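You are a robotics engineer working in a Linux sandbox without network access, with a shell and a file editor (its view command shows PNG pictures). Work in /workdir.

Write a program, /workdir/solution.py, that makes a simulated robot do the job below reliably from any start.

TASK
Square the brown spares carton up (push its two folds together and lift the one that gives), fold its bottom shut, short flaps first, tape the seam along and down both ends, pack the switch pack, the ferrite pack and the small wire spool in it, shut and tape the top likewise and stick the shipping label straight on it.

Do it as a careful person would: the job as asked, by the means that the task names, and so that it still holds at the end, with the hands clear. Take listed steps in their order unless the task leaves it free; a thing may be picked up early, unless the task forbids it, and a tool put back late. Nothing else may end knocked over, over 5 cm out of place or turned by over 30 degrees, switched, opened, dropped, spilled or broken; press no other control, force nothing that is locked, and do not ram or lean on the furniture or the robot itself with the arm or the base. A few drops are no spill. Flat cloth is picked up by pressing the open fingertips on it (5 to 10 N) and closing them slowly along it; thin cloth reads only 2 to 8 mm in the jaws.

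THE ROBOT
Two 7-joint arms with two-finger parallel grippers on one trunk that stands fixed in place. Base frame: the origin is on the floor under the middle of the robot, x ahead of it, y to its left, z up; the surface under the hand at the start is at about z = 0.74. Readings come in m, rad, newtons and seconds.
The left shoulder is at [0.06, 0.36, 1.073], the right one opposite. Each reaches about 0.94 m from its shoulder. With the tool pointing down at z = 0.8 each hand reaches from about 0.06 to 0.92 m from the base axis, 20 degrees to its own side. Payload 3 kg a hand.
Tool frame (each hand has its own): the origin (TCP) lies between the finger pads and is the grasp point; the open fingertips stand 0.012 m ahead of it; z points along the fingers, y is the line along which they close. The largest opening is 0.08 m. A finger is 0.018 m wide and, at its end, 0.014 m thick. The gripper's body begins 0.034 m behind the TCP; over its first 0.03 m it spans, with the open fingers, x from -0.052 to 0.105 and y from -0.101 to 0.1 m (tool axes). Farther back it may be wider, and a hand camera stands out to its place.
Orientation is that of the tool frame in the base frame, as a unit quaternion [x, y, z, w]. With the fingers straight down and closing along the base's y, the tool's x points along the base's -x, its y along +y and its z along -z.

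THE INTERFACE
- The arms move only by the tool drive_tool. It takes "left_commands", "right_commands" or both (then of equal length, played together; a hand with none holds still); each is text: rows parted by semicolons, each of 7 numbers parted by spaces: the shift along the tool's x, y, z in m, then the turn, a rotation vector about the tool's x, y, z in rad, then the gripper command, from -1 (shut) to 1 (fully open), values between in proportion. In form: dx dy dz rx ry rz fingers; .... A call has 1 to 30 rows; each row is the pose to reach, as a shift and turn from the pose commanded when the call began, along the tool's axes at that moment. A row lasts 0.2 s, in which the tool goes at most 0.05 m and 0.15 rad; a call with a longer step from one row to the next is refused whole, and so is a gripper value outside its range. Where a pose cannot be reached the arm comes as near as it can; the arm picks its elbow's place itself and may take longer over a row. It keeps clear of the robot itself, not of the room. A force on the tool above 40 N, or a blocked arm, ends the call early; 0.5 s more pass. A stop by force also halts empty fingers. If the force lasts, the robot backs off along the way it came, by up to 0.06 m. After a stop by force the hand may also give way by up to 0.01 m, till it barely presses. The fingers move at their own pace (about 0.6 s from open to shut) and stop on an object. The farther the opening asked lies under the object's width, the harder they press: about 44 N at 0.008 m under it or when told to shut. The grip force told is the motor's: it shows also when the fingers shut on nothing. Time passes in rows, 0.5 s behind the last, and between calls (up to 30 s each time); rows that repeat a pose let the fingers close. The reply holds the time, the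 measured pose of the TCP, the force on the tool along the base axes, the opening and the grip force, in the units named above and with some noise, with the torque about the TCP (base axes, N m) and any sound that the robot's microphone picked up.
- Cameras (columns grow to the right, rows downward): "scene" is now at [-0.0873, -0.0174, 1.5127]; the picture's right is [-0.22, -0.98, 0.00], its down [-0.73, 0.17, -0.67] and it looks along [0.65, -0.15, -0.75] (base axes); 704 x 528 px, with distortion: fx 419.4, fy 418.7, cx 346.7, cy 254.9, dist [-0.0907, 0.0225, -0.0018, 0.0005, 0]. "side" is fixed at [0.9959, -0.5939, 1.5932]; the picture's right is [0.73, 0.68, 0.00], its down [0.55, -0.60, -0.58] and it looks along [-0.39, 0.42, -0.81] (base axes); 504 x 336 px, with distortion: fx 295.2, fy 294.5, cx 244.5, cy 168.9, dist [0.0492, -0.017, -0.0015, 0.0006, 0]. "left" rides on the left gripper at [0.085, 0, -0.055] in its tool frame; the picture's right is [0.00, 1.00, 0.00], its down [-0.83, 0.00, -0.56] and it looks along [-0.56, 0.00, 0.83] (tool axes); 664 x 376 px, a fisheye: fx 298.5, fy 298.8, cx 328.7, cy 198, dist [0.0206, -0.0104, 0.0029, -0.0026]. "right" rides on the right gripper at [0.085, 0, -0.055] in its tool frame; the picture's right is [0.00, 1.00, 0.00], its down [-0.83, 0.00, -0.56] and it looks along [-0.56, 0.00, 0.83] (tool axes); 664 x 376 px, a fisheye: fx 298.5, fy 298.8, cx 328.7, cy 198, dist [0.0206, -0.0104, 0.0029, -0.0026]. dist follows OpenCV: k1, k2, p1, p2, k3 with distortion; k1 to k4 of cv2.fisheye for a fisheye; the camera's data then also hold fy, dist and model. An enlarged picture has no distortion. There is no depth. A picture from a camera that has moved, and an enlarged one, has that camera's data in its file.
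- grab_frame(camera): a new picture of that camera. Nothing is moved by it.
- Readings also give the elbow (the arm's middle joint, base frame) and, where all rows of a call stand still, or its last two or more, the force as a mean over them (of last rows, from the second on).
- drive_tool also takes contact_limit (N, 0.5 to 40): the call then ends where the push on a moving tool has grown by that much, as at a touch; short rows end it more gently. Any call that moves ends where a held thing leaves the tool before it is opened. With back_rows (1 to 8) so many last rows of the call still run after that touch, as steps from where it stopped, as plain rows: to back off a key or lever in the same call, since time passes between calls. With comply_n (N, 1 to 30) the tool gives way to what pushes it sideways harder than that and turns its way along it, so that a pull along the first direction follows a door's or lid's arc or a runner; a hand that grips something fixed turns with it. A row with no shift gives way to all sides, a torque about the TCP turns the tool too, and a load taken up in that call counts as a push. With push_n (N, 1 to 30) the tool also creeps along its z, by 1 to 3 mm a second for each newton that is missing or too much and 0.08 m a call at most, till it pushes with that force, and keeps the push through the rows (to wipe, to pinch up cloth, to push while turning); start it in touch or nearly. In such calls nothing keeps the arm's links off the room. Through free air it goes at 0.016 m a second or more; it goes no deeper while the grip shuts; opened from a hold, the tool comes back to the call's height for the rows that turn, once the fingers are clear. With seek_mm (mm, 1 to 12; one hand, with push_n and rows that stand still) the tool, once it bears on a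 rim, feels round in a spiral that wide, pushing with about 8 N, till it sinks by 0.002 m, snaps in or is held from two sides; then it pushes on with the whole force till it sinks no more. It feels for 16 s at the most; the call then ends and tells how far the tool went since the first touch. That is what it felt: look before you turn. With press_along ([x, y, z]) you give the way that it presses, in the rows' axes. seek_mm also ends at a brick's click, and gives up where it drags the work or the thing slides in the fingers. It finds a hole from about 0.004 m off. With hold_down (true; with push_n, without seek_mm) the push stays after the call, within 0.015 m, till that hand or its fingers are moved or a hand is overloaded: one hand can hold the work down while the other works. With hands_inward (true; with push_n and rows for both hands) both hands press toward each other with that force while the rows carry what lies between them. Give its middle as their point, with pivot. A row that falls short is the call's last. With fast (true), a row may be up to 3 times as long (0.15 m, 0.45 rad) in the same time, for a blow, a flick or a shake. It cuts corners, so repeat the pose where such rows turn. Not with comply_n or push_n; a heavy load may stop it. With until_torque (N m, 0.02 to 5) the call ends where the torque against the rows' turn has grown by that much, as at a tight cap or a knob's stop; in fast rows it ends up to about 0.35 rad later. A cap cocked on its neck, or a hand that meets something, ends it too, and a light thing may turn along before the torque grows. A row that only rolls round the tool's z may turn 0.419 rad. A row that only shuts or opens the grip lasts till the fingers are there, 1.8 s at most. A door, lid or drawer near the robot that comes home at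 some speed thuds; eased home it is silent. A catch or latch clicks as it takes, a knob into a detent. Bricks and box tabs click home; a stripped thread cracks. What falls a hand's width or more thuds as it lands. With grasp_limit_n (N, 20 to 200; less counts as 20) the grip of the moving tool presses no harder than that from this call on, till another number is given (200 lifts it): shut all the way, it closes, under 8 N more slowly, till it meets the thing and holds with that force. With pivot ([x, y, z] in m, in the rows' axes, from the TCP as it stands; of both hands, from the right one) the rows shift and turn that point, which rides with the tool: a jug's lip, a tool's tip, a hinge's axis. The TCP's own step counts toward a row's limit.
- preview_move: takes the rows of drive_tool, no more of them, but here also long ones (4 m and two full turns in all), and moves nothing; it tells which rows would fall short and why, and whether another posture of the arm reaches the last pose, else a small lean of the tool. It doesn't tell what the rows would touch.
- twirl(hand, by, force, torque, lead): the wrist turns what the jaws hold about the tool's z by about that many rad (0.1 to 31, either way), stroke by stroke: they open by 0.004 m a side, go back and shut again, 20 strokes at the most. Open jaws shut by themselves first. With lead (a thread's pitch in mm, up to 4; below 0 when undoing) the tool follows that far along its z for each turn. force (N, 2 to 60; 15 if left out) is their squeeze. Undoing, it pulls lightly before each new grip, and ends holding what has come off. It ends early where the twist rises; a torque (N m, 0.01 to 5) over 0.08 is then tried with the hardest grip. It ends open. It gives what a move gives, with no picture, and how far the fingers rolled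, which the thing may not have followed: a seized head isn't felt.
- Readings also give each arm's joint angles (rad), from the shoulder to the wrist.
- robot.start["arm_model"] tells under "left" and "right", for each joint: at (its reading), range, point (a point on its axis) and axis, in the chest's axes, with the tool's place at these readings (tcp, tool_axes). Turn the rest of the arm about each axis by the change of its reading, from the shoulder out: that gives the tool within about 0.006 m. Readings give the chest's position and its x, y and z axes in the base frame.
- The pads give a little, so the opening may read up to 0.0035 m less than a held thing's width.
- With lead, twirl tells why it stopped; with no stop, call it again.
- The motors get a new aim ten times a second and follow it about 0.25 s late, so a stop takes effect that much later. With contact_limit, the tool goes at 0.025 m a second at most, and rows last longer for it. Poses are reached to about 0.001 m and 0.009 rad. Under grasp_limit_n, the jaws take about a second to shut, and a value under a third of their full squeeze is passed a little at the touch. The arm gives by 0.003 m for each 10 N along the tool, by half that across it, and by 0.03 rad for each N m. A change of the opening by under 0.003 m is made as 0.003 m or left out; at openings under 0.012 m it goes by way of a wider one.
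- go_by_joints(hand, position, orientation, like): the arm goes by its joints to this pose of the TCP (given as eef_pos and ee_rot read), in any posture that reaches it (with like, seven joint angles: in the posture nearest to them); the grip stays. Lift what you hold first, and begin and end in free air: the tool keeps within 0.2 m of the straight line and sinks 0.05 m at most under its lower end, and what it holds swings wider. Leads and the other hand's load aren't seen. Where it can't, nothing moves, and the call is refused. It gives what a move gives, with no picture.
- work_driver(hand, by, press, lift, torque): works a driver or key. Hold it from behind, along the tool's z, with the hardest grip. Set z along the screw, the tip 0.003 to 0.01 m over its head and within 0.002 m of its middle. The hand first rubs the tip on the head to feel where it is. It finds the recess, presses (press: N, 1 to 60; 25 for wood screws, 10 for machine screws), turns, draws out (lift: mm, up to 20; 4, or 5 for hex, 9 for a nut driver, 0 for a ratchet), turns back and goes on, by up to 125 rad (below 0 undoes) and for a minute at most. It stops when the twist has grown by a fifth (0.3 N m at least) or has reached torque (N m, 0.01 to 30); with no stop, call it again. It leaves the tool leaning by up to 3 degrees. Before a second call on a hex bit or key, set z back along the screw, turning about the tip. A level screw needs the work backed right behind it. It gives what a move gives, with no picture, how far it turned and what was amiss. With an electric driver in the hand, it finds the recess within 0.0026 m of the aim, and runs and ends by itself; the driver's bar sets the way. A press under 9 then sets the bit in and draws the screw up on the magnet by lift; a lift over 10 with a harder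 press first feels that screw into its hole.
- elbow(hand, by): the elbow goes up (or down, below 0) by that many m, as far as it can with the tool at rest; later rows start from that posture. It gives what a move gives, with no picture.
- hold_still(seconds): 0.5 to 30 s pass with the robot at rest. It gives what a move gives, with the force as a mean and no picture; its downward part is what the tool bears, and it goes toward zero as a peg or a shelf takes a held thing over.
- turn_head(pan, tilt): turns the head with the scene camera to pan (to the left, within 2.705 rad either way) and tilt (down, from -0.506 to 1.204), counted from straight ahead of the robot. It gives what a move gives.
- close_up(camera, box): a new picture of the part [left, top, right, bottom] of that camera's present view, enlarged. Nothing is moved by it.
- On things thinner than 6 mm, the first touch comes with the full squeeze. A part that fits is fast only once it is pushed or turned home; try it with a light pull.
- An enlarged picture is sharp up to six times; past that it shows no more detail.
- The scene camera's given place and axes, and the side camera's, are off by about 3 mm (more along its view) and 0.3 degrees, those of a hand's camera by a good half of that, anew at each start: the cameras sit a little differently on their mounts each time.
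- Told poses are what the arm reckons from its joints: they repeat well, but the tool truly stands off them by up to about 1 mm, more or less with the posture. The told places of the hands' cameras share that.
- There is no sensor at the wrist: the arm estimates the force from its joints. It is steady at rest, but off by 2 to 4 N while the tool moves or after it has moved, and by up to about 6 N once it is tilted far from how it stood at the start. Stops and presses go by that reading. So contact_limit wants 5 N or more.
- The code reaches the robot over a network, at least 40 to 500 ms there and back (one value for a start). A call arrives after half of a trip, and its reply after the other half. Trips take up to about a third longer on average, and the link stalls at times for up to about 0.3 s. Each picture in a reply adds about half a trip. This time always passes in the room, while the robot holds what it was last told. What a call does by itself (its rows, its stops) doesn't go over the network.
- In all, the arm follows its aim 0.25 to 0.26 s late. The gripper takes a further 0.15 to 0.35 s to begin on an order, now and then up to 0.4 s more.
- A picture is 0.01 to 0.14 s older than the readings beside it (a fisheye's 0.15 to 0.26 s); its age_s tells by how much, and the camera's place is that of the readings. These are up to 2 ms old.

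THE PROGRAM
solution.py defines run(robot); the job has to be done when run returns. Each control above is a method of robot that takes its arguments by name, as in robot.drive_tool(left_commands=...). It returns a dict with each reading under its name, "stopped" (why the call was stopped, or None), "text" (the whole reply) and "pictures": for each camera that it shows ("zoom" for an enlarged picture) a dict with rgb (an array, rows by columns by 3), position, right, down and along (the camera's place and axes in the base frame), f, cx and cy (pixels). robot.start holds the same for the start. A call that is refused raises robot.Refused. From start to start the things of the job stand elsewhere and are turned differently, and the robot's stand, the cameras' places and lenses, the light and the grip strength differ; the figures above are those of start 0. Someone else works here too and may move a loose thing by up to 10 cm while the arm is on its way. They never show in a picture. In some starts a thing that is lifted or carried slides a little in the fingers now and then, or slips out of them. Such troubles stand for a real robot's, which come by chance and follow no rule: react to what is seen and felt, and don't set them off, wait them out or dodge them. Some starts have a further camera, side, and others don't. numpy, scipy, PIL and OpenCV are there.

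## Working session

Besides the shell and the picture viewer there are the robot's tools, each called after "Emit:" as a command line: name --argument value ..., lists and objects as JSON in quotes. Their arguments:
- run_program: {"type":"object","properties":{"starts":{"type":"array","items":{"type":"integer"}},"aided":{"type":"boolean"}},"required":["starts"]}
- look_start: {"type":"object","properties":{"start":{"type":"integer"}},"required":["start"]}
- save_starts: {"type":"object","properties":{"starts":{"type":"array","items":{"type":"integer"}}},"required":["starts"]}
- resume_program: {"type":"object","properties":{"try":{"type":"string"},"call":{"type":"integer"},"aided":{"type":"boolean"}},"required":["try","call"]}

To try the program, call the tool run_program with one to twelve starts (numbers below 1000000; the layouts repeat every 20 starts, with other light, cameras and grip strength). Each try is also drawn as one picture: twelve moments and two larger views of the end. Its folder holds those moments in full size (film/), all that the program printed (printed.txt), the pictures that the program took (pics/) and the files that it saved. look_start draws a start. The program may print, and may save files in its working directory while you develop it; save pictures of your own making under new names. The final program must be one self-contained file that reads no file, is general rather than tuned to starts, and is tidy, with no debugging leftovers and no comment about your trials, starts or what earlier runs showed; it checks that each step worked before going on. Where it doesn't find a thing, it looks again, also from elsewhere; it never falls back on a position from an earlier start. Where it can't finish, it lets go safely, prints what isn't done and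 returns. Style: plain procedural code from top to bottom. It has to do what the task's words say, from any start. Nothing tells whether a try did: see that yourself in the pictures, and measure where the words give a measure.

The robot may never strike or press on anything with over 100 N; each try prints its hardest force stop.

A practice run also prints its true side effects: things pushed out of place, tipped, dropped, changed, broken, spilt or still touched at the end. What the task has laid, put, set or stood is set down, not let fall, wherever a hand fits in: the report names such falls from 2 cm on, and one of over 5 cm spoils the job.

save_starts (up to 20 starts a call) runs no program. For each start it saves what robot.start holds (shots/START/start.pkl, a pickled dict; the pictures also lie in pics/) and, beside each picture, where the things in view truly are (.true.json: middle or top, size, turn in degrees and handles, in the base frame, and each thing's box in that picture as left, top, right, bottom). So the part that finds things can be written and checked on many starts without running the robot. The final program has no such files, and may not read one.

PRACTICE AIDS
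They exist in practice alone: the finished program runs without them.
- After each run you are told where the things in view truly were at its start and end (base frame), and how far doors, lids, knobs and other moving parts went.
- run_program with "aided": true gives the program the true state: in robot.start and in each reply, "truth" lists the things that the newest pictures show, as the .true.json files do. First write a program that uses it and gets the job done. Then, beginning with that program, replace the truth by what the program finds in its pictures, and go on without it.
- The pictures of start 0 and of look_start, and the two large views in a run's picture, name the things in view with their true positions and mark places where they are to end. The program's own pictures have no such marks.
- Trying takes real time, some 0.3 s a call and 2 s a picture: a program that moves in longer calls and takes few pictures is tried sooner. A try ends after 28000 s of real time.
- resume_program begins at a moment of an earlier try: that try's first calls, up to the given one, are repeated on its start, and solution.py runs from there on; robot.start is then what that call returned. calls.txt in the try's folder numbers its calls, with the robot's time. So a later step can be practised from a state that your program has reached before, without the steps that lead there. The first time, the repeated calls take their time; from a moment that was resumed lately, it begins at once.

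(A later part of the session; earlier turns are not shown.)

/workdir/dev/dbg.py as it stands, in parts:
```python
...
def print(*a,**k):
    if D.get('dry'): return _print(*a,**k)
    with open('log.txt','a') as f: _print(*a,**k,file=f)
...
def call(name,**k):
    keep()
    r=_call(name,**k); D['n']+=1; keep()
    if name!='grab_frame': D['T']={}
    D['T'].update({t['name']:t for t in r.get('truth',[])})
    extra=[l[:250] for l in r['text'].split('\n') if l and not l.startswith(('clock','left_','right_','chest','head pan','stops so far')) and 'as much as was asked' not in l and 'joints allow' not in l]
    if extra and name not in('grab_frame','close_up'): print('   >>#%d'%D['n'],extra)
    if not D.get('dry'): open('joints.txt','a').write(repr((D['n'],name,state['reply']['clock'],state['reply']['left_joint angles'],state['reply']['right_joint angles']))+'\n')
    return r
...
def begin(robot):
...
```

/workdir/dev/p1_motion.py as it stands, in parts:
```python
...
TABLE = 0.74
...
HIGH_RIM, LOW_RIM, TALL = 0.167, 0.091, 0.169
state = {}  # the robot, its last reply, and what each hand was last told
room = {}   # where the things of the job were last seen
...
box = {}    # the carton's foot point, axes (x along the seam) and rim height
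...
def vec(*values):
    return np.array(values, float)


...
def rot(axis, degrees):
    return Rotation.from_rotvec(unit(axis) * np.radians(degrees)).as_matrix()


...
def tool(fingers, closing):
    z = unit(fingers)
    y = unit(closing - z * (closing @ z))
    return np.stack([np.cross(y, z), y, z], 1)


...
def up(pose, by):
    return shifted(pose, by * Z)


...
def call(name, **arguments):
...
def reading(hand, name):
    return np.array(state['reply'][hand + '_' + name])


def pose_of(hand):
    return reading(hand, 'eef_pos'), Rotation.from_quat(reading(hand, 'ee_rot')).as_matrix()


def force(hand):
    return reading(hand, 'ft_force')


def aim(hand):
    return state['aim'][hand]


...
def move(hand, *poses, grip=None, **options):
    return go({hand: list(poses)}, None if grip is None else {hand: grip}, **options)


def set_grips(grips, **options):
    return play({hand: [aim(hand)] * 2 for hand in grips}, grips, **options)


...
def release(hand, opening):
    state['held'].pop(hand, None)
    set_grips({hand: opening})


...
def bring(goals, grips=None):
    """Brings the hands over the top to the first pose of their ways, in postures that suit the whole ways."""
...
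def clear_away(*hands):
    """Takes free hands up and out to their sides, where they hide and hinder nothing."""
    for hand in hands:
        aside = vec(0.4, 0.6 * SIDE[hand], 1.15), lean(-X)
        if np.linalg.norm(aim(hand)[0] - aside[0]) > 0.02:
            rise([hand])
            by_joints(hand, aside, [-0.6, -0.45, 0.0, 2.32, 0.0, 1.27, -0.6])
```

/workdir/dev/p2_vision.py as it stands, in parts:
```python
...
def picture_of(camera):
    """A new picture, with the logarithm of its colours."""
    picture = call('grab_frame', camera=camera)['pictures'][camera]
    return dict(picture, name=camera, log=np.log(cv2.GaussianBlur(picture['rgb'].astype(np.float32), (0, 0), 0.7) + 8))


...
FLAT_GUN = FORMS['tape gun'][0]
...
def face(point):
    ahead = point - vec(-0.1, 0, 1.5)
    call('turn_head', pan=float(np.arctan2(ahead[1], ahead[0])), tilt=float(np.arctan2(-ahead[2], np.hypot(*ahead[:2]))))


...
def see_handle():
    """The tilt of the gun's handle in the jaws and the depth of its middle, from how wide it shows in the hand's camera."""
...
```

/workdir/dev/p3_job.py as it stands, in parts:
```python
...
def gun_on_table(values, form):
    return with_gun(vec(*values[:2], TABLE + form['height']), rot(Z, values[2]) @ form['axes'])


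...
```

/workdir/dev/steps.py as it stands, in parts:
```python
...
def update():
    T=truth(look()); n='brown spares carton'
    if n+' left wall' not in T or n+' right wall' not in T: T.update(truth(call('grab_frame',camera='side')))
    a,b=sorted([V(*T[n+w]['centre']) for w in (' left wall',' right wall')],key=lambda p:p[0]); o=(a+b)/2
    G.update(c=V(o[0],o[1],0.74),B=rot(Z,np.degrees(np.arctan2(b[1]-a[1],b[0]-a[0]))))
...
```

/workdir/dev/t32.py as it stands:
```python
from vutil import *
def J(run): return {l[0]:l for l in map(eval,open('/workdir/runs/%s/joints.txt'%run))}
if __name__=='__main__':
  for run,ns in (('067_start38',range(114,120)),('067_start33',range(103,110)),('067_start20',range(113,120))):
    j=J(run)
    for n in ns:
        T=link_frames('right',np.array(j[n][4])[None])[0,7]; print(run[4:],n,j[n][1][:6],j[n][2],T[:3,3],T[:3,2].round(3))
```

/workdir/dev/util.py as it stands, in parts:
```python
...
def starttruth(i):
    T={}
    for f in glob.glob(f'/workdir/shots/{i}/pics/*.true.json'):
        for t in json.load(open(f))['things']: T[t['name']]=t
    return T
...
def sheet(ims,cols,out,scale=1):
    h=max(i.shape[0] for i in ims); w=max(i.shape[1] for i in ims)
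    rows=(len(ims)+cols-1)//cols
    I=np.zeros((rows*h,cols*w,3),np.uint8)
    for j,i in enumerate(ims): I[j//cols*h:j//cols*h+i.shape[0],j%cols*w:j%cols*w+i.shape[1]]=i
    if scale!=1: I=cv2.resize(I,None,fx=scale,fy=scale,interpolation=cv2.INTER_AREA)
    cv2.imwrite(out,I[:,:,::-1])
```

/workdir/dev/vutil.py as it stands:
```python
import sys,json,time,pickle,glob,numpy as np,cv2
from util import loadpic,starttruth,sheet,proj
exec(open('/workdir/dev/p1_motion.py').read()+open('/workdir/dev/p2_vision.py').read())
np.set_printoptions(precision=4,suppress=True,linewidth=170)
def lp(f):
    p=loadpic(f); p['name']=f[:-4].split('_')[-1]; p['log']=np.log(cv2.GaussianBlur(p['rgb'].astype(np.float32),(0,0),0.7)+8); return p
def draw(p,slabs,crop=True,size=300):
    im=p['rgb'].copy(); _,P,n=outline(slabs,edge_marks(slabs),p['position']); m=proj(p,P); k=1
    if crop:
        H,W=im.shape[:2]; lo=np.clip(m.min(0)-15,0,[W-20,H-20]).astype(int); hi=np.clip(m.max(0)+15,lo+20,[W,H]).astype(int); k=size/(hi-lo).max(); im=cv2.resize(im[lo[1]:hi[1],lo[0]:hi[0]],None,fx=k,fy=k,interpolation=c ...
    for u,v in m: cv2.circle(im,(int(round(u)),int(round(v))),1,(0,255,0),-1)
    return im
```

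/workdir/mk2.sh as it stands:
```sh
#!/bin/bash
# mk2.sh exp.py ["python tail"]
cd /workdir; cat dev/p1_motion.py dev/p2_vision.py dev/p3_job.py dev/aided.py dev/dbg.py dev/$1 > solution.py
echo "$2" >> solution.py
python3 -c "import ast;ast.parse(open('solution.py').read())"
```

```bash
cd /workdir/runs; grep -n -A22 "== lay_tape" 074_start59/log.txt | cut -c1-220 | head -70
```

```text
42:== lay_tape  #112 t=249
43-  see#116 tape gun/0 r q0.92 (0.504 -0.567) -3 ERR 1.3 1.5 0.9 [t2:0.46 t3:0.42]
44-  see#118 tape gun/0 r q0.70 (0.503 -0.566) -3 ERR 0.2 1.9 1.0 [t2:0.62 t3:0.52]
45-  #125 handle 14.5 -0.0072
46-== put_gun_back  #125 t=276
47-  see#132 tape gun/0 r q0.93 (0.507 -0.564) -2 ERR 0.8 1.9 0.8 [t1:0.48 t2:0.40]
48-  see#134 tape gun/0 r q0.87 (0.507 -0.564) -2 ERR 0.8 1.9 0.7 [t1:0.47 t2:0.39]
49-  see#136 tape gun/0 r q0.70 (0.507 -0.564) -2 ERR 0.7 2.2 0.8 [t2:0.65 t3:0.55]
50-  #143 handle 14.3 -0.0075
51-== put_gun_back  #143 t=310
52-  see#150 tape gun/0 r q0.93 (0.511 -0.562) -1 ERR 0.9 1.8 1.0 [t1:0.59 t2:0.38]
53-  see#154 tape gun/0 r q0.92 (0.511 -0.562) -1 ERR 1.4 1.6 0.9 [t2:0.50 t1:0.42]
54-  see#156 tape gun/0 r q0.70 (0.510 -0.562) -1 ERR 0.5 2.1 1.0 [t2:0.67 t3:0.54]
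55-  #163 handle 14.4 -0.0068
56-== put_gun_back  #163 t=349
57-  see#170 tape gun/0 r q0.92 (0.514 -0.560) 0 ERR 1.4 2.4 1.2 [t1:0.55 t2:0.38]
58-  lay_tape:1170 < shut:1210
59-#171 TROUBLE the tape gun keeps sliding in the jaws t=363 L [ 0.4717 -0.2914  0.9236] [-1.7  0.5  9.2] w0.0800 R [ 0.4621 -0.5779  0.8823] [ 1.1 -1.   0.5] w0.0440 ([0.54, -0.346, 0.861], 23.0, 90) bb=90 bw=93 fb=90 f
60-Trouble: the tape gun keeps sliding in the jaws.
61-== let_go  #171 t=363
62-  see#184 standing/0 lrs q0.89 (0.504 -0.266) 21 88 88 87 50 48 ERR 0.6 -0.7 -0.4 -0.0 -0.3 -1.1 2.2 0.9 [s0:0.80 s0:0.79]
63-== fold_long_flaps  #184 t=393
64-#191 left flap t=415 L [ 0.4499 -0.2369  0.9257] [-0.1 -1.1  5.1] w0.0800 R [ 0.6008 -0.4115  1.0272] [ 0.5 -2.   0.2] w0.0600 ([0.526, -0.33, 0.865], 21.0, 91) bb=88 bt=5 bw=92 fb=47 ft=0 lb=90 lt=-1 lw=88 rb=90 rw=8
--
68:== lay_tape  #203 t=440
69-  see#207 tape gun/0 r q0.91 (0.514 -0.560) -0 ERR 1.1 2.3 1.0 [t1:0.50 t2:0.40]
70-  see#209 tape gun/0 r q0.71 (0.514 -0.559) 0 ERR 0.8 2.6 1.1 [t2:0.65 t3:0.54]
71-  #216 handle 14.6 -0.0067
72-== put_gun_back  #216 t=467
73-  see#223 tape gun/0 r q0.91 (0.518 -0.559) 1 ERR 0.7 1.5 0.3 [t1:0.52 t2:0.32]
74-  see#225 tape gun/0 r q0.91 (0.518 -0.558) 1 ERR 1.0 1.9 0.2 [t1:0.49 t2:0.39]
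75-  see#227 tape gun/0 r q0.70 (0.518 -0.558) 1 ERR 0.8 1.9 0.4 [t2:0.60 t3:0.52]
76-  #234 handle 14.4 -0.0075
77-== put_gun_back  #234 t=502
78-  see#241 tape gun/0 r q0.92 (0.522 -0.556) 2 ERR 0.8 2.1 0.4 [t1:0.51 t2:0.40]
79-  see#243 tape gun/0 r q0.92 (0.522 -0.556) 2 ERR 1.0 2.0 0.2 [t1:0.46 t2:0.39]
80-  see#245 tape gun/0 r q0.70 (0.522 -0.556) 2 ERR 0.6 2.2 0.4 [t2:0.65 t3:0.50]
81-  #252 handle 14.3 -0.0077
82-== put_gun_back  #252 t=537
83-  see#259 tape gun/0 r q0.95 (0.523 -0.554) 4 ERR 0.3 2.0 0.7 [t1:0.53 t2:0.37]
84-  lay_tape:1170 < shut:1210
85-#260 TROUBLE the tape gun keeps sliding in the jaws t=550 L [ 0.459  -0.2795  0.9236] [-0.5 -1.3  9.9] w0.0800 R [ 0.4748 -0.5745  0.8825] [ 0.5 -1.8  0.6] w0.0440 ([0.526, -0.332, 0.861], 21.0, 90) bb=90 bw=92 fb=90 
86-Trouble: the tape gun keeps sliding in the jaws.
87-== let_go  #260 t=550
88-  see#273 standing/0 lrs q0.89 (0.493 -0.250) 22 88 88 87 50 48 ERR 1.2 -0.2 -0.4 -0.2 0.3 -0.6 2.5 1.2 [s0:0.83 s0:0.79]
89-== fold_long_flaps  #273 t=577
90-#280 left flap t=599 L [ 0.4381 -0.2222  0.9255] [-1.7 -1.1  4.4] w0.0800 R [ 0.5933 -0.3937  1.0266] [ 0.7 -1.5  1. ] w0.0600 ([0.516, -0.315, 0.864], 22.0, 91) bb=88 bt=5 bw=92 fb=47 ft=0 lb=90 lt=-1 lw=88 rb=90 rw=
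--
94:== lay_tape  #292 t=624
95-  see#294 tape gun/0 r q0.90 (0.523 -0.554) 4 ERR 0.2 2.1 0.6 [t1:0.50 t2:0.39]
96-  see#296 tape gun/0 r q0.57 (0.554 -0.556) 2 ERR 30.8 0.3 -1.1 [t2:0.63 t2:0.60]
97-  see_near:646 < hover:1033 < lift_gun:1047 < lay_tape:1163 < shut:1210
98-#297 TROUBLE the tape gun is not where it was t=632 L [ 0.4492 -0.2643  0.9233] [-0.1 -0.4  9.3] w0.0799 R [ 0.475  -0.5734  0.8173] [ 0.  -0.4  0.7] w0.0560 ([0.517, -0.317, 0.861], 22.0, 90) bb=90 bw=92 fb=90 ft=1 l
99-Trouble: the tape gun is not where it was.
100-== let_go  #297 t=632
101-  see#310 standing/0 lrs q0.89 (0.481 -0.236) 20 89 88 87 50 48 ERR 0.2 -1.0 0.1 -0.3 0.8 -0.3 2.6 1.6 [s0:0.79 s0:0.77]
102-== fold_long_flaps  #310 t=659
103-#317 left flap t=681 L [ 0.4276 -0.2072  0.9254] [ 0.6 -0.8  4.4] w0.0800 R [ 0.5769 -0.383   1.0266] [ 0.6 -0.9  0.4] w0.0600 ([0.504, -0.303, 0.863], 20.0, 91) bb=88 bt=5 bw=91 fb=46 ft=0 lb=90 lt=-1 lw=89 rb=90 rw
104-#321 right flap t=693 L [ 0.4278 -0.2075  0.9234] [ 0.6 -2.9  5.7] w0.0800 R [ 0.5308 -0.2549  0.9238] [0. 3. 8.] w0.0640 ([0.503, -0.303, 0.861], 20.0, 90) bb=90 bt=6 bw=91 fb=90 ft=1 lb=90 lt=-1 lw=89 rb=90 rw=89
105-#326 taken over t=704 L [ 0.4363 -0.2497  0.9234] [-1.4  0.   9.5] w0.0800 R [ 0.5477 -0.3033  1.0202] [ 0.6 -1.5 -0.1] w0.0640 ([0.504, -0.304, 0.861], 20.0, 90) bb=90 bt=4 bw=91 fb=90 ft=2 lb=90 lt=-1 lw=89 rb=90 r
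106-  see#329 standing/0 rs q0.63 (0.476 -0.233) 19 90 88 88 88 88 ERR -2.7 -0.4 -0.5 0.6 -1.7 -1.7 -2.0 -2.0 [s0:0.62 s0:0.54]
107:== lay_tape  #329 t=706
108-  see#331 tape gun/0 r q0.91 (0.523 -0.554) 4 ERR 0.3 1.9 0.6 [t1:0.46 t2:0.41]
109-  see#333 tape gun/0 r q0.71 (0.523 -0.554) 4 ERR -0.3 2.4 0.8 [t2:0.66 t3:0.54]
110-  #340 handle 14.9 -0.0063
111-== put_gun_back  #340 t=730
112-  see#347 tape gun/0 r q0.90 (0.525 -0.552) 5 ERR 1.0 1.4 0.8 [t1:0.47 t2:0.38]
113-  see#351 tape gun/0 r q0.91 (0.525 -0.552) 5 ERR 1.2 1.4 0.8 [t1:0.49 t2:0.37]
114-  see#353 tape gun/0 r q0.70 (0.524 -0.551) 5 ERR 0.4 1.5 0.9 [t2:0.58 t3:0.52]
115-   >>#358 ['stopped in row 5 (right hand): the held thing left the tool; the commanded pose is now the measured one']
```

```bash
cd /workdir/runs; for s in 41 42 43 50 51 59; do echo "== $s"; grep -n -B3 -A1 -m2 "handle \|does not sit" 074_start$s/log.txt | cut -c1-170; done; ls 074_start59/pics | head -80 | tr '\n' ' '; cat /workdir/dev/sheet.py /workdir/dev/util.py
```

```text
== 41
43-== lay_tape  #111 t=230
44-  see#113 tape gun/0 r q0.88 (0.536 -0.622) 6 ERR 0.4 -0.0 -0.2 [t2:0.49 t3:0.42]
45-  see#115 tape gun/0 r q0.71 (0.536 -0.621) 6 ERR 0.1 0.5 -0.1 [t2:0.64 t3:0.52]
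46:  #122 handle 0.2 -0.0107
47-#124 gun upright t=254 L [ 0.4866 -0.2885  0.9228] [-0.8 -0.3 19.7] w0.0798 R [ 0.6981 -0.2074  1.1367] [-4.3 -2.  -4.6] w0.0221 ([0.552, -0.347, 0.861], 19.0, 90) bb=
--
75-   >>#152 ['heard: snap']
76-  #152 cut 42 heard: snap
77-#154 taped t=312 L [ 0.4726 -0.2262  0.9231] [-1.4  1.3 20. ] w0.0796 R [ 0.2942 -0.3395  1.0334] [-0.1 -0.3 -2.8] w0.0221 ([0.552, -0.346, 0.861], 19.0, 90) bb=90 bt=
78:  #155 handle 0.7 -0.0089
79-== put_gun_back  #155 t=312
== 42
40-  see#108 tape gun/0 r q0.88 (0.728 -0.529) 6 ERR -2.9 1.9 0.4 [t1:0.46 t3:0.29]
41-  see#110 tape gun/0 r q0.68 (0.729 -0.529) 6 ERR -1.7 1.9 0.3 [t2:0.64 t3:0.53]
42-  see_handle:722 < see_gun_in_hand:1058 < lay_tape:1167 < shut:1210
43:#118 TROUBLE the gun does not sit in the jaws t=243 L [ 0.5633 -0.1681  0.9239] [-0.8 -0.2  8.3] w0.0794 R [ 0.7886 -0.1524  1.1367] [-1.6  1.6 -6.7] w0.0220 ([0.609, 
44:Trouble: the gun does not sit in the jaws.
45-== let_go  #118 t=243
== 43
67-== lay_tape  #183 t=379
68-  see#187 tape gun/0 r q0.86 (0.483 -0.601) -15 ERR -0.6 -2.3 0.2 [t1:0.54 t2:0.51]
69-  see#189 tape gun/0 r q0.69 (0.483 -0.601) -15 ERR -0.6 -2.2 0.4 [t2:0.64 t3:0.55]
70:  #196 handle 4.0 -0.0103
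71-#198 gun upright t=408 L [ 0.4477 -0.2727  0.9229] [-0.2  0.  18.5] w0.0800 R [ 0.6538 -0.1734  1.1364] [-0.3  1.4 -5.6] w0.0221 ([0.514, -0.323, 0.861], 22.0, 90) bb=
--
99-   >>#226 ['heard: snap']
100-  #226 cut 42 heard: snap
101-#228 taped t=466 L [ 0.4311 -0.2065  0.9232] [ 0.3 -0.5 18.2] w0.0798 R [ 0.2609 -0.3328  1.0353] [-0.6  1.2 -4.6] w0.0222 ([0.514, -0.321, 0.861], 22.0, 90) bb=90 bt
102:  #229 handle 4.4 -0.0095
103-== put_gun_back  #229 t=466
== 50
37-== lay_tape  #93 t=174
38-  see#97 tape gun/0 r q0.91 (0.751 -0.581) -3 ERR 1.2 0.1 0.2 [t3:0.46 t2:0.39]
39-  see#99 tape gun/0 r q0.59 (0.749 -0.580) -3 ERR -1.5 0.8 0.4 [t0:0.59 t2:0.66]
40:  #106 handle 0.1 -0.0062
41-#108 gun upright t=204 L [ 0.5874 -0.2249  0.9237] [-2.   1.  17.7] w0.0800 R [ 0.8121 -0.2052  1.1365] [-0.8 -1.6 -4.1] w0.0220 ([0.629, -0.298, 0.861], 2.0, 90) bb=9
--
67-   >>#134 ['heard: snap']
68-  #134 cut 42 heard: snap
69-#136 taped t=258 L [ 0.592  -0.157   0.9238] [ 0.9  0.3 18.5] w0.0800 R [ 0.3891 -0.2184  1.0334] [-1.4 -2.3 -5.5] w0.0220 ([0.63, -0.296, 0.861], 2.0, 90) bb=90 bt=4 
70:  #137 handle 0.0 -0.0047
71-== put_gun_back  #137 t=258
== 51
39-  see#106 tape gun/0 r q0.85 (0.575 -0.607) -11 ERR -0.1 1.5 0.6 [t1:0.47 t2:0.38]
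40-  see#108 tape gun/0 r q0.71 (0.575 -0.607) -12 ERR -0.1 1.0 0.5 [t2:0.64 t3:0.52]
41-  see_handle:722 < see_gun_in_hand:1058 < lay_tape:1167 < shut:1210
42:#116 TROUBLE the gun does not sit in the jaws t=225 L [ 0.4928 -0.2484  0.9233] [-0.4 -0.4  9. ] w0.0794 R [ 0.7025 -0.1616  1.1363] [-1.2  3.7 -4.9] w0.0220 ([0.557, 
43:Trouble: the gun does not sit in the jaws.
44-== let_go  #116 t=225
== 59
42-== lay_tape  #112 t=249
43-  see#116 tape gun/0 r q0.92 (0.504 -0.567) -3 ERR 1.3 1.5 0.9 [t2:0.46 t3:0.42]
44-  see#118 tape gun/0 r q0.70 (0.503 -0.566) -3 ERR 0.2 1.9 1.0 [t2:0.62 t3:0.52]
45:  #125 handle 14.5 -0.0072
46-== put_gun_back  #125 t=276
47-  see#132 tape gun/0 r q0.93 (0.507 -0.564) -2 ERR 0.8 1.9 0.8 [t1:0.48 t2:0.40]
48-  see#134 tape gun/0 r q0.87 (0.507 -0.564) -2 ERR 0.8 1.9 0.7 [t1:0.47 t2:0.39]
49-  see#136 tape gun/0 r q0.70 (0.507 -0.564) -2 ERR 0.7 2.2 0.8 [t2:0.65 t3:0.55]
50:  #143 handle 14.3 -0.0075
51-== put_gun_back  #143 t=310
000_left.json 000_left.png 000_right.json 000_right.png 000_scene.json 000_scene.png 000_side.json 000_side.png 001_scene.json 001_scene.png 002_scene.json 002_scene.png 004_left.json 004_left.png 006_right.json 006_right.png 007_scene.json 007_scene.png 019_left.json 019_left.png 020_right.json 020_right.png 021_scene.json 021_scene.png 023_left.json 023_left.png 024_right.json 024_right.png 025_scene.json 025_scene.png 035_left.json 035_left.png 036_right.json 036_right.png 037_scene.json 037_scene.png 050_scene.json 050_scene.png 054_scene.json 054_scene.png 059_scene.json 059_scene.png 062_left.json 062_left.png 063_right.json 063_right.png 064_scene.json 064_scene.png 073_scene.json 073_scene.png 075_scene.json 075_scene.png 084_left.json 084_left.png 085_right.json 085_right.png 086_scene.json 086_scene.png 093_left.json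 093_left.png 094_right.json 094_right.png 095_scene.json 095_scene.png 106_left.json 106_left.png 107_right.json 107_right.png 108_scene.json 108_scene.png 115_scene.json 115_scene.png 120_scene.json 120_scene.png 126_scene.json 126_scene.png 131_scene.json 131_scene.png 133_right.json 133_right.png from util import *
# usage: sheet.py glob cols scale
fs=[]
for g in sys.argv[3:]: fs+=sorted(glob.glob(g))
ims=[]
for f in fs:
    i=cv2.imread(f)[:,:,::-1].copy(); cv2.putText(i,os.path.basename(f)[:-4],(5,22),0,0.8,(255,255,0),2); ims.append(i)
sheet(ims,int(sys.argv[1]),'/workdir/pics/a.png',float(sys.argv[2]))
import sys,json,glob,pickle
sys.path.insert(0,'/workdir/dev')
from lib0 import *
def loadpic(f):
    d=json.load(open(f[:-4]+'.json'))
    for k in ('position','right','down','along','dist'):
        if k in d: d[k]=np.array(d[k],float)
    d['rgb']=cv2.imread(f)[:,:,::-1].copy(); return d
def starttruth(i):
    T={}
    for f in glob.glob(f'/workdir/shots/{i}/pics/*.true.json'):
        for t in json.load(open(f))['things']: T[t['name']]=t
    return T
def ortho(pic,o,ex,ey,w,h,res):
    # picture of the plane through o; columns along ex, rows along ey
    u,v=np.meshgrid((np.arange(w)-w/2)*res,(np.arange(h)-h/2)*res)
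    P=o+u[...,None]*ex+v[...,None]*ey
    m=proj(pic,P.reshape(-1,3)).reshape(h,w,2).astype(np.float32)
    return cv2.remap(pic['rgb'],m[...,0],m[...,1],cv2.INTER_LINEAR)
def sheet(ims,cols,out,scale=1):
    h=max(i.shape[0] for i in ims); w=max(i.shape[1] for i in ims)
    rows=(len(ims)+cols-1)//cols
    I=np.zeros((rows*h,cols*w,3),np.uint8)
    for j,i in enumerate(ims): I[j//cols*h:j//cols*h+i.shape[0],j%cols*w:j%cols*w+i.shape[1]]=i
    if scale!=1: I=cv2.resize(I,None,fx=scale,fy=scale,interpolation=cv2.INTER_AREA)
    cv2.imwrite(out,I[:,:,::-1])
```

```bash
cd /workdir/dev; cat > t36.py <<'E'
from t32 import *
import os,re
def picfor(run,call,cam):
    # picture taken by that call: match by clock if available, else by order
    calls=[l.split() for l in open('/workdir/runs/%s/calls.txt'%run) if l[0].isdigit()]
    g=[int(c[0]) for c in calls if c[3] in('grab_frame','close_up')]
    fs=sorted(f for f in glob.glob('/workdir/runs/%s/pics/*.png'%run) if not os.path.basename(f).startswith('000_'))
    fs.sort(key=lambda f:int(os.path.basename(f).split('_')[0]))
    return fs[g.index(call)] if len(fs)==len(g) else (len(fs),len(g))
if __name__=='__main__':
    L=[(41,122),(42,117),(43,196),(50,106),(51,115),(59,125)]
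    ims=[]
    for s,c in L:
        f=picfor('074_start%d'%s,c,'right'); print(s,f)
        if isinstance(f,str):
            i=cv2.imread(f)[:,:,::-1].copy(); cv2.putText(i,str(s),(5,22),0,0.8,(255,255,0),2); ims.append(i)
    if ims: sheet(ims,3,'/workdir/pics/a.png',0.7)
E
python3 t36.py; head -3 ../runs/074_start59/calls.txt; cat ../runs/074_start59/pics/133_right.json
```

```text
41 /workdir/runs/074_start41/pics/142_right.png
42 /workdir/runs/074_start42/pics/139_right.png
43 /workdir/runs/074_start43/pics/225_right.png
50 /workdir/runs/074_start50/pics/124_right.png
51 /workdir/runs/074_start51/pics/133_right.png
59 /workdir/runs/074_start59/pics/148_right.png
1 0.2 s grab_frame
2 1.3 s grab_frame
3 6.2 s drive_tool
{"position": [0.5953, -0.4644, 1.1523], "right": [-0.9211, -0.3893, 0.0028], "down": [-0.3212, 0.7642, 0.5593], "along": [-0.2198, 0.5143, -0.829], "f": 298.5, "cx": 328.7, "cy": 198.0, "fy": 298.8, "dist": [0.0206, -0.0104, 0.0029, -0.0026], "model": "fisheye", "age_s": 0.201}
```

View /workdir/pics/a.png

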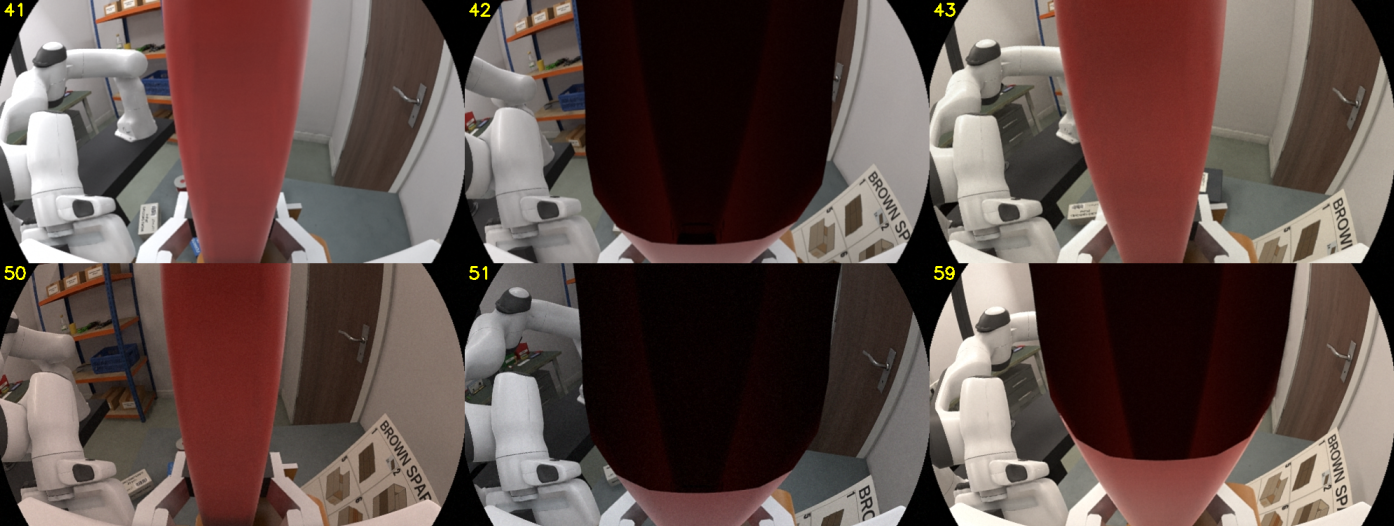

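```bash
cd /workdir/dev; python3 - <<'E'
from util import *
T=starttruth(2); print([ (k,v) for k,v in T.items() if 'gun' in k or 'tape' in k])
E
cd ../runs; for s in 42 43 45 50 59; do echo "== $s"; grep -n -B3 "left the tool" 074_start$s/log.txt | grep -v "see#" | cut -c1-200 | head -8; done
```

```text
[('red tape gun', {'name': 'red tape gun', 'centre': [0.731, -0.531, 0.769], 'size': [0.307, 0.125, 0.058], 'yaw': 6.0, 'tilt': 0, 'foot_top_z': [0.74, 0.798], 'handles': [[0.64, -0.557, 0.769]], 'box': [-12, 175, 47, 285]})]
== 42
44-Trouble: the gun does not sit in the jaws.
45-== let_go  #118 t=243
46-== put_gun_back  #119 t=246
47:   >>#122 ['heard: thud', 'stopped in row 11 (right hand): the held thing left the tool; the commanded pose is now the measured one']
48-  put_gun_back:1080 < let_go:1456
49:#123 TROUBLE a move ended early (stopped in row 11 (right hand): the held thing left the tool; the commanded pose is now the measured one) t=252 L [ 0.5636 -0.1682  0.9237] [-0.4 -0.1  9.7] w0.0798
50:Trouble: a move ended early (stopped in row 11 (right hand): the held thing left the tool; the commanded pose is now the measured one).
== 43
47-== lay_tape  #121 t=252
50:   >>#133 ['heard: thud', 'stopped in row 8 (right hand): the held thing left the tool; the commanded pose is now the measured one']
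51-  lay_tape:1166 < shut:1210
52:#134 TROUBLE a move ended early (stopped in row 8 (right hand): the held thing left the tool; the commanded pose is now the measured one) t=276 L [ 0.4635 -0.2856  0.9236] [-0.9  0.4  7.7] w0.0796 
53:Trouble: a move ended early (stopped in row 8 (right hand): the held thing left the tool; the commanded pose is now the measured one).
== 45
39-== lay_tape  #97 t=193
42:   >>#109 ['heard: thud', 'stopped in row 12 (right hand): the held thing left the tool; the commanded pose is now the measured one']
43-  lay_tape:1166 < shut:1210
44:#110 TROUBLE a move ended early (stopped in row 12 (right hand): the held thing left the tool; the commanded pose is now the measured one) t=218 L [ 0.5689 -0.2677  0.9235] [-0.7 -0.6  9.8] w0.0799
45:Trouble: a move ended early (stopped in row 12 (right hand): the held thing left the tool; the commanded pose is now the measured one).
== 50
69-#136 taped t=258 L [ 0.592  -0.157   0.9238] [ 0.9  0.3 18.5] w0.0800 R [ 0.3891 -0.2184  1.0334] [-1.4 -2.3 -5.5] w0.0220 ([0.63, -0.296, 0.861], 2.0, 90) bb=90 bt=4 bw=92 fb=90 lb=90 lt=-1 lw=88 
70-  #137 handle 0.0 -0.0047
71-== put_gun_back  #137 t=258
72:   >>#140 ['heard: thud', 'stopped in row 7 (right hand): the held thing left the tool; the commanded pose is now the measured one']
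73-  put_gun_back:1080 < shut:1211
74:#141 TROUBLE a move ended early (stopped in row 7 (right hand): the held thing left the tool; the commanded pose is now the measured one) t=264 L [ 0.5914 -0.1569  0.9238] [-0.4  1.4 19. ] w0.0800 
75:Trouble: a move ended early (stopped in row 7 (right hand): the held thing left the tool; the commanded pose is now the measured one).
== 59
115:   >>#358 ['stopped in row 5 (right hand): the held thing left the tool; the commanded pose is now the measured one']
116-  lift_gun:1054 < lay_tape:1163 < shut:1210
117:#359 TROUBLE a move ended early (stopped in row 5 (right hand): the held thing left the tool; the commanded pose is now the measured one) t=766 L [ 0.4363 -0.2495  0.9234] [-2.1 -0.2  9.5] w0.0800
118:Trouble: a move ended early (stopped in row 5 (right hand): the held thing left the tool; the commanded pose is now the measured one).
```

```bash
cd /workdir/dev; python3 - <<'E'
from t36 import *
ims=[]
for s,c in ((41,113),(41,115),(59,116),(59,118)):
    f=picfor('074_start%d'%s,c,'right'); ims.append(cv2.imread(f)[:,:,::-1].copy())
sheet(ims,2,'/workdir/pics/a.png',1)
E
```

```text
(no output)
```

View /workdir/pics/a.png

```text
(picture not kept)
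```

```bash
cd /workdir
cat > dev/x8.py <<'E'
def gun_truth():
    g=call('grab_frame',camera='scene'); return {t['name']:t for t in g['truth']}.get('red tape gun')
def run(robot):
    begin(robot)
    box.update(foot=vec(0.57, -0.15, TABLE), axes=np.eye(3), rim=HIGH_RIM, top=0.02, flaps=[0] * 4, goods={}); room['back']=0.8
    face(vec(0.6,-0.55,TABLE)); clear_away('right')
    first=True
    for x,depth,pitch,limit in GRIPS:
      try:
        t=gun_truth(); values=vec(*t['centre'][:2],t['yaw'])
        axes=tool(-Z,Y)@rot(Y,pitch); state['gun grasp']=(vec(x,-0.017,depth),axes)
        G=gun_on_table(values,FLAT_GUN)
        if first: bring({'right':[up(G,0.1),G]},{'right':0}); first=False
        move('right',up(G,0.04),grip=0)
        move('right',G,contact_limit=8); z=pose_of('right')[0][2]; f0=force('right'); t0=reading('right','wrist_torque')
        set_grips({'right':-1},grasp_limit_n=limit)
        s='x%.3f d%.4f p%d z%.4f(%.4f) f%s w%.4f grip%.1f'%(x,depth,pitch,z,G[0][2],f0,reading('right','width'),reading('right','grip_force'))
        move('right',up(aim('right'),0.03),step=0.01); move('right',up(aim('right'),0.06),step=0.03)
        t=gun_truth(); s+=' | tilt %s z%.3f'%(t['tilt'],t['centre'][2])
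        move('right',up(aim('right'),-0.03),up(aim('right'),0),up(aim('right'),-0.03),up(aim('right'),0),step=0.04)
        call('hold_still',seconds=1); t=gun_truth(); s+=' | tilt %s z%.3f tq%s w%.4f grip%.1f'%(t['tilt'],t['centre'][2],reading('right','wrist_torque')-t0,reading('right','width'),reading('right','grip_force'))
        try: s+=' h %.1f %.4f'%see_handle()
        except RuntimeError: s+=' h ?'
        print(s)
        move('right',up(G,0.02),step=0.02); move('right',G,contact_limit=8); release('right',0); move('right',up(G,0.1))
      except RuntimeError as e:
        print('ERR',x,depth,pitch,e); set_grips({'right':0}); move('right',up(aim('right'),0.1))
GRIPS=[(-0.049,-0.0116,0,200),(-0.044,-0.0128,0,200),(-0.034,-0.007,0,200),(-0.034,-0.010,10,200),(-0.034,-0.014,10,200),(-0.040,-0.004,20,200),(-0.049,-0.0116,0,60)]
E
./mk2.sh x8.py; python3 - <<'E'
exec(open('/workdir/dev/p1_motion.py').read())
a=tool(-Z,Y)@rot(Y,10); print(a.round(2))
E
```

```text
[[-0.98  0.   -0.17]
 [ 0.    1.    0.  ]
 [ 0.17  0.   -0.98]]
```

```bash
cd /workdir; sed -i 's/^GRIPS=.*/GRIPS=[(-0.049,-0.0116,0,200),(-0.044,-0.0135,0,200),(-0.034,-0.007,0,200),(-0.034,-0.008,-10,200),(-0.034,-0.0135,-10,200),(-0.040,-0.002,20,200),(-0.049,-0.003,0,200)]/' dev/x8.py; ./mk2.sh x8.py
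```

```text
(no output)
```

Emit:
run_program --starts '[59,51]' --aided true

```text
start 59: the program ran to its end; ended at 160 s after 109 calls; force stops 2, the hardest at 40 N; side effects: none; picture: runs/075_start59/film.png
truly, at the start (base frame, m): brown spares carton middle [0.477, -0.218, 0.742], turned -94.0 degrees; switch pack middle [0.37, 0.073, 0.757], turned 57.0 degrees; brown spares carton inside top [0.437, -0.216, 0.818], turned -94.0 degrees; ferrite pack middle [0.481, 0.042, 0.756], turned -93.0 degrees; small wire spool middle [0.435, 0.227, 0.756], turned 84.0 degrees; shipping label middle [0.571, 0.181, 0.815], turned -84.0 degrees; label feeder middle [0.603, 0.184, 0.777], turned -84.0 degrees; brown spares carton left wall middle [0.479, -0.183, 0.748], turned to 2.0 degrees (shut 90.0, open 0.0); brown spares carton left bottom flap middle [0.399, -0.178, 0.748], turned to 0.0 degrees (shut 90.0, open 0.0); brown spares carton left top flap middle [0.559, -0.188, 0.748], turned to 0.0 degrees (shut 90.0, open 0.0); brown spares carton front bottom flap middle [0.393, -0.213, 0.742], turned to 0.0 degrees (shut 90.0, open 0.0); brown spares carton front top flap middle [0.56, -0.224, 0.742], turned to 0.0 degrees (shut 90.0, open 0.0); brown spares carton back wall middle [0.467, -0.368, 0.751], turned to 178.0 degrees (shut 90.0, open 0.0); brown spares carton back bottom flap middle [0.384, -0.363, 0.751], turned to 0.0 degrees (shut 90.0, open 0.0); brown spares carton back top flap middle [0.551, -0.373, 0.751], turned to 0.0 degrees (shut 90.0, open 0.0); brown spares carton right wall middle [0.465, -0.403, 0.744], turned to 2.0 degrees (shut 90.0, open 0.0)
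truly, at the end (base frame, m): brown spares carton middle [0.477, -0.218, 0.742], turned -94.0 degrees; switch pack middle [0.37, 0.073, 0.757], turned 57.0 degrees; brown spares carton inside top [0.437, -0.216, 0.818], turned -94.0 degrees; ferrite pack middle [0.481, 0.042, 0.756], turned -93.0 degrees; small wire spool middle [0.435, 0.227, 0.756], turned 84.0 degrees; shipping label middle [0.571, 0.181, 0.815], turned -84.0 degrees; red tape gun middle [0.507, -0.571, 0.769], turned -4.0 degrees; label feeder middle [0.603, 0.184, 0.777], turned -84.0 degrees; brown spares carton right wall middle [0.465, -0.403, 0.744], turned to 2.0 degrees (shut 90.0, open 0.0); brown spares carton right top flap middle [0.545, -0.408, 0.744], turned to -0.0 degrees (shut 90.0, open 0.0); brown spares carton right bottom flap middle [0.385, -0.398, 0.744], turned to -0.0 degrees (shut 90.0, open 0.0); yellow tray middle [0.615, -0.725, 0.752], turned -90.0 degrees; brown spares carton back wall middle [0.467, -0.368, 0.751], turned to 178.0 degrees (shut 90.0, open 0.0); brown spares carton back top flap middle [0.551, -0.373, 0.751], turned to 0.0 degrees (shut 90.0, open 0.0); brown spares carton back bottom flap middle [0.384, -0.363, 0.751], turned to 0.0 degrees (shut 90.0, open 0.0); white lead plug middle [0.583, -0.885, 0.747], turned -90.0 degrees
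truly, parts that move: brown spares carton left wall turns from 90 (shut) to 0 (open) degrees: 2 at the start, 2 to 2 on the way, 2 at the end; brown spares carton left bottom flap turns from 90 (shut) to 0 (open) degrees: 0 at the start, 0 to 0 on the way, 0 at the end; brown spares carton left top flap turns from 90 (shut) to 0 (open) degrees: 0 at the start, 0 to 0 on the way, 0 at the end; brown spares carton front bottom flap turns from 90 (shut) to 0 (open) degrees: 0 at the start, 0 to 0 on the way, 0 at the end; brown spares carton front top flap turns from 90 (shut) to 0 (open) degrees: 0 at the start, 0 to 0 on the way, 0 at the end; brown spares carton back wall turns from 90 (shut) to 0 (open) degrees: 178 at the start, 178 to 178 on the way, 178 at the end; brown spares carton back bottom flap turns from 90 (shut) to 0 (open) degrees: 0 at the start, 0 to 0 on the way, 0 at the end; brown spares carton back top flap turns from 90 (shut) to 0 (open) degrees: 0 at the start, 0 to 0 on the way, 0 at the end

start 51: the program ran to its end; ended at 131 s after 109 calls; force stops 1, the hardest at 40 N; side effects: none; picture: runs/075_start51/film.png
truly, at the start (base frame, m): brown spares carton middle [0.528, -0.167, 0.742], turned -94.0 degrees; switch pack middle [0.397, 0.037, 0.757], turned 50.0 degrees; brown spares carton inside top [0.489, -0.164, 0.818], turned -94.0 degrees; ferrite pack middle [0.52, 0.053, 0.756], turned 156.0 degrees; small wire spool middle [0.491, 0.179, 0.756], turned 55.0 degrees; shipping label middle [0.639, 0.168, 0.815], turned -82.0 degrees; label feeder middle [0.671, 0.172, 0.777], turned -82.0 degrees; brown spares carton back wall middle [0.517, -0.316, 0.751], turned to 178.0 degrees (shut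 90.0, open 0.0); brown spares carton back top flap middle [0.601, -0.322, 0.751], turned to 0.0 degrees (shut 90.0, open 0.0); brown spares carton right wall middle [0.515, -0.351, 0.744], turned to 2.0 degrees (shut 90.0, open 0.0); brown spares carton right top flap middle [0.594, -0.357, 0.744], turned to -0.0 degrees (shut 90.0, open 0.0); brown spares carton back bottom flap middle [0.434, -0.31, 0.751], turned to 0.0 degrees (shut 90.0, open 0.0); brown spares carton right bottom flap middle [0.435, -0.345, 0.744], turned to -0.0 degrees (shut 90.0, open 0.0); brown spares carton front top flap middle [0.612, -0.173, 0.742], turned to 0.0 degrees (shut 90.0, open 0.0); brown spares carton left wall middle [0.531, -0.132, 0.748], turned to 2.0 degrees (shut 90.0, open 0.0); brown spares carton left top flap middle [0.61, -0.137, 0.748], turned to 0.0 degrees (shut 90.0, open 0.0)
truly, at the end (base frame, m): brown spares carton middle [0.528, -0.167, 0.742], turned -94.0 degrees; switch pack middle [0.397, 0.037, 0.757], turned 50.0 degrees; brown spares carton inside top [0.489, -0.164, 0.818], turned -94.0 degrees; ferrite pack middle [0.52, 0.053, 0.756], turned 156.0 degrees; small wire spool middle [0.491, 0.179, 0.756], turned 55.0 degrees; shipping label middle [0.639, 0.168, 0.815], turned -82.0 degrees; red tape gun middle [0.581, -0.609, 0.769], turned -12.0 degrees; yellow tray middle [0.665, -0.775, 0.752], turned -90.0 degrees; brown spares carton right wall middle [0.515, -0.351, 0.744], turned to 2.0 degrees (shut 90.0, open 0.0); brown spares carton right top flap middle [0.594, -0.357, 0.744], turned to -0.0 degrees (shut 90.0, open 0.0); brown spares carton right bottom flap middle [0.435, -0.345, 0.744], turned to -0.0 degrees (shut 90.0, open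 0.0); label feeder middle [0.671, 0.172, 0.777], turned -82.0 degrees; brown spares carton back wall middle [0.517, -0.316, 0.751], turned to 178.0 degrees (shut 90.0, open 0.0); brown spares carton back top flap middle [0.601, -0.322, 0.751], turned to 0.0 degrees (shut 90.0, open 0.0); brown spares carton back bottom flap middle [0.434, -0.31, 0.751], turned to 0.0 degrees (shut 90.0, open 0.0); white lead plug middle [0.632, -0.935, 0.747], turned -90.0 degrees
truly, parts that move: brown spares carton back wall turns from 90 (shut) to 0 (open) degrees: 178 at the start, 178 to 178 on the way, 178 at the end; brown spares carton back top flap turns from 90 (shut) to 0 (open) degrees: 0 at the start, 0 to 0 on the way, 0 at the end; brown spares carton right wall turns from 90 (shut) to 0 (open) degrees: 2 at the start, 2 to 2 on the way, 2 at the end; brown spares carton right top flap turns from 90 (shut) to 0 (open) degrees: -0 at the start, -0 to -0 on the way, -0 at the end; brown spares carton back bottom flap turns from 90 (shut) to 0 (open) degrees: 0 at the start, 0 to 0 on the way, 0 at the end; brown spares carton right bottom flap turns from 90 (shut) to 0 (open) degrees: -0 at the start, -0 to -0 on the way, -0 at the end; brown spares carton front top flap turns from 90 (shut) to 0 (open) degrees: 0 at the start, 0 to 0 on the way, 0 at the end; brown spares carton left wall turns from 90 (shut) to 0 (open) degrees: 2 at the start, 2 to 2 on the way, 2 at the end
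```

```bash
cd /workdir; cat runs/075_start59/log.txt runs/075_start51/log.txt | cut -c1-250
```

```text
x-0.049 d-0.0116 p0 z0.7576(0.7574) f[ 0.7 -0.5  1. ] w0.0220 grip26.0 | tilt 12 z0.849 | tilt 12 z0.848 tq[-0.2   0.27 -0.34] w0.0220 grip26.0 h 12.0 -0.0106
x-0.044 d-0.0135 p0 z0.7562(0.7555) f[-0.5 -0.4  1. ] w0.0220 grip25.9 | tilt 0 z0.859 | tilt 11 z0.850 tq[ 0.11  0.48 -0.11] w0.0220 grip25.9 h 11.1 -0.0121
x-0.034 d-0.0070 p0 z0.7626(0.7620) f[ 0.3 -0.3  0.3] w0.0220 grip25.8 | tilt 0 z0.859 | tilt 0 z0.859 tq[-0.02  0.24 -0.18] w0.0220 grip25.7 h 0.2 -0.0046
x-0.034 d-0.0080 p-10 z0.7610(0.7610) f[-0.6 -1.1  1. ] w0.0220 grip26.2 | tilt 0 z0.858 | tilt 0 z0.858 tq[-0.03  0.21 -0.01] w0.0220 grip26.1 h 10.9 -0.0057
   >>#67 ['stopped in row 3 (right hand): the force on the tool passed its limit at 40 N (the readings are from after the stop); the commanded pose is now the measured one']
x-0.034 d-0.0135 p-10 z0.7569(0.7555) f[ 0.5 -0.7  0.3] w0.0220 grip26.4 | tilt 0 z0.859 | tilt 0 z0.859 tq[-0.2   0.36 -0.27] w0.0220 grip25.7 h 10.7 -0.0103
   >>#77 ['stopped in row 3 (right hand): the force on the tool passed its limit at 40 N (the readings are from after the stop); the commanded pose is now the measured one']
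x-0.040 d-0.0020 p20 z0.7683(0.7670) f[ 1.2 -1.6  3.2] w0.0220 grip26.0 | tilt 1 z0.857 | tilt 1 z0.857 tq[-0.19  0.49 -0.13] w0.0220 grip26.7 h -16.7 0.0025
x-0.049 d-0.0030 p0 z0.7651(0.7660) f[ 1.1 -0.3  2.1] w0.0220 grip26.0 | tilt 18 z0.843 | tilt 18 z0.843 tq[ 0.19  0.43 -0.08] w0.0220 grip26.0 h ?
x-0.049 d-0.0116 p0 z0.7573(0.7574) f[-0.6  1.2 -0.5] w0.0220 grip20.3 | tilt 12 z0.848 | tilt 12 z0.848 tq[0.17 0.27 0.19] w0.0220 grip19.7 h 8.2 -0.0177
x-0.044 d-0.0135 p0 z0.7560(0.7555) f[-0.4  3.2  1.3] w0.0220 grip20.1 | tilt 12 z0.849 | tilt 11 z0.849 tq[ 0.21  0.08 -0.17] w0.0220 grip20.5 h 6.8 -0.0197
x-0.034 d-0.0070 p0 z0.7617(0.7620) f[0.3 2.7 1. ] w0.0220 grip20.3 | tilt 0 z0.859 | tilt 14 z0.850 tq[ 0.    0.14 -0.14] w0.0220 grip19.9 h 12.8 -0.0109
x-0.034 d-0.0080 p-10 z0.7613(0.7610) f[0.7 1.9 1. ] w0.0220 grip19.9 | tilt 4 z0.856 | tilt 4 z0.856 tq[-0.19  0.36  0.07] w0.0220 grip20.1 h 12.1 -0.0121
   >>#67 ['stopped in row 3 (right hand): the force on the tool passed its limit at 40 N (the readings are from after the stop); the commanded pose is now the measured one']
x-0.034 d-0.0135 p-10 z0.7572(0.7555) f[ 1.9  2.9 -0.5] w0.0220 grip20.1 | tilt 1 z0.858 | tilt 2 z0.857 tq[0.03 0.16 0.19] w0.0220 grip19.5 h ?
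x-0.040 d-0.0020 p20 z0.7695(0.7670) f[0.8 0.5 4.2] w0.0220 grip19.8 | tilt 29 z0.836 | tilt 28 z0.836 tq[ 0.08  0.62 -0.02] w0.0220 grip19.7 h ?
x-0.049 d-0.0030 p0 z0.7662(0.7660) f[-0.1  2.7  1. ] w0.0220 grip19.6 | tilt 19 z0.841 | tilt 19 z0.841 tq[-0.23  0.29 -0.2 ] w0.0220 grip19.6 h ?
```

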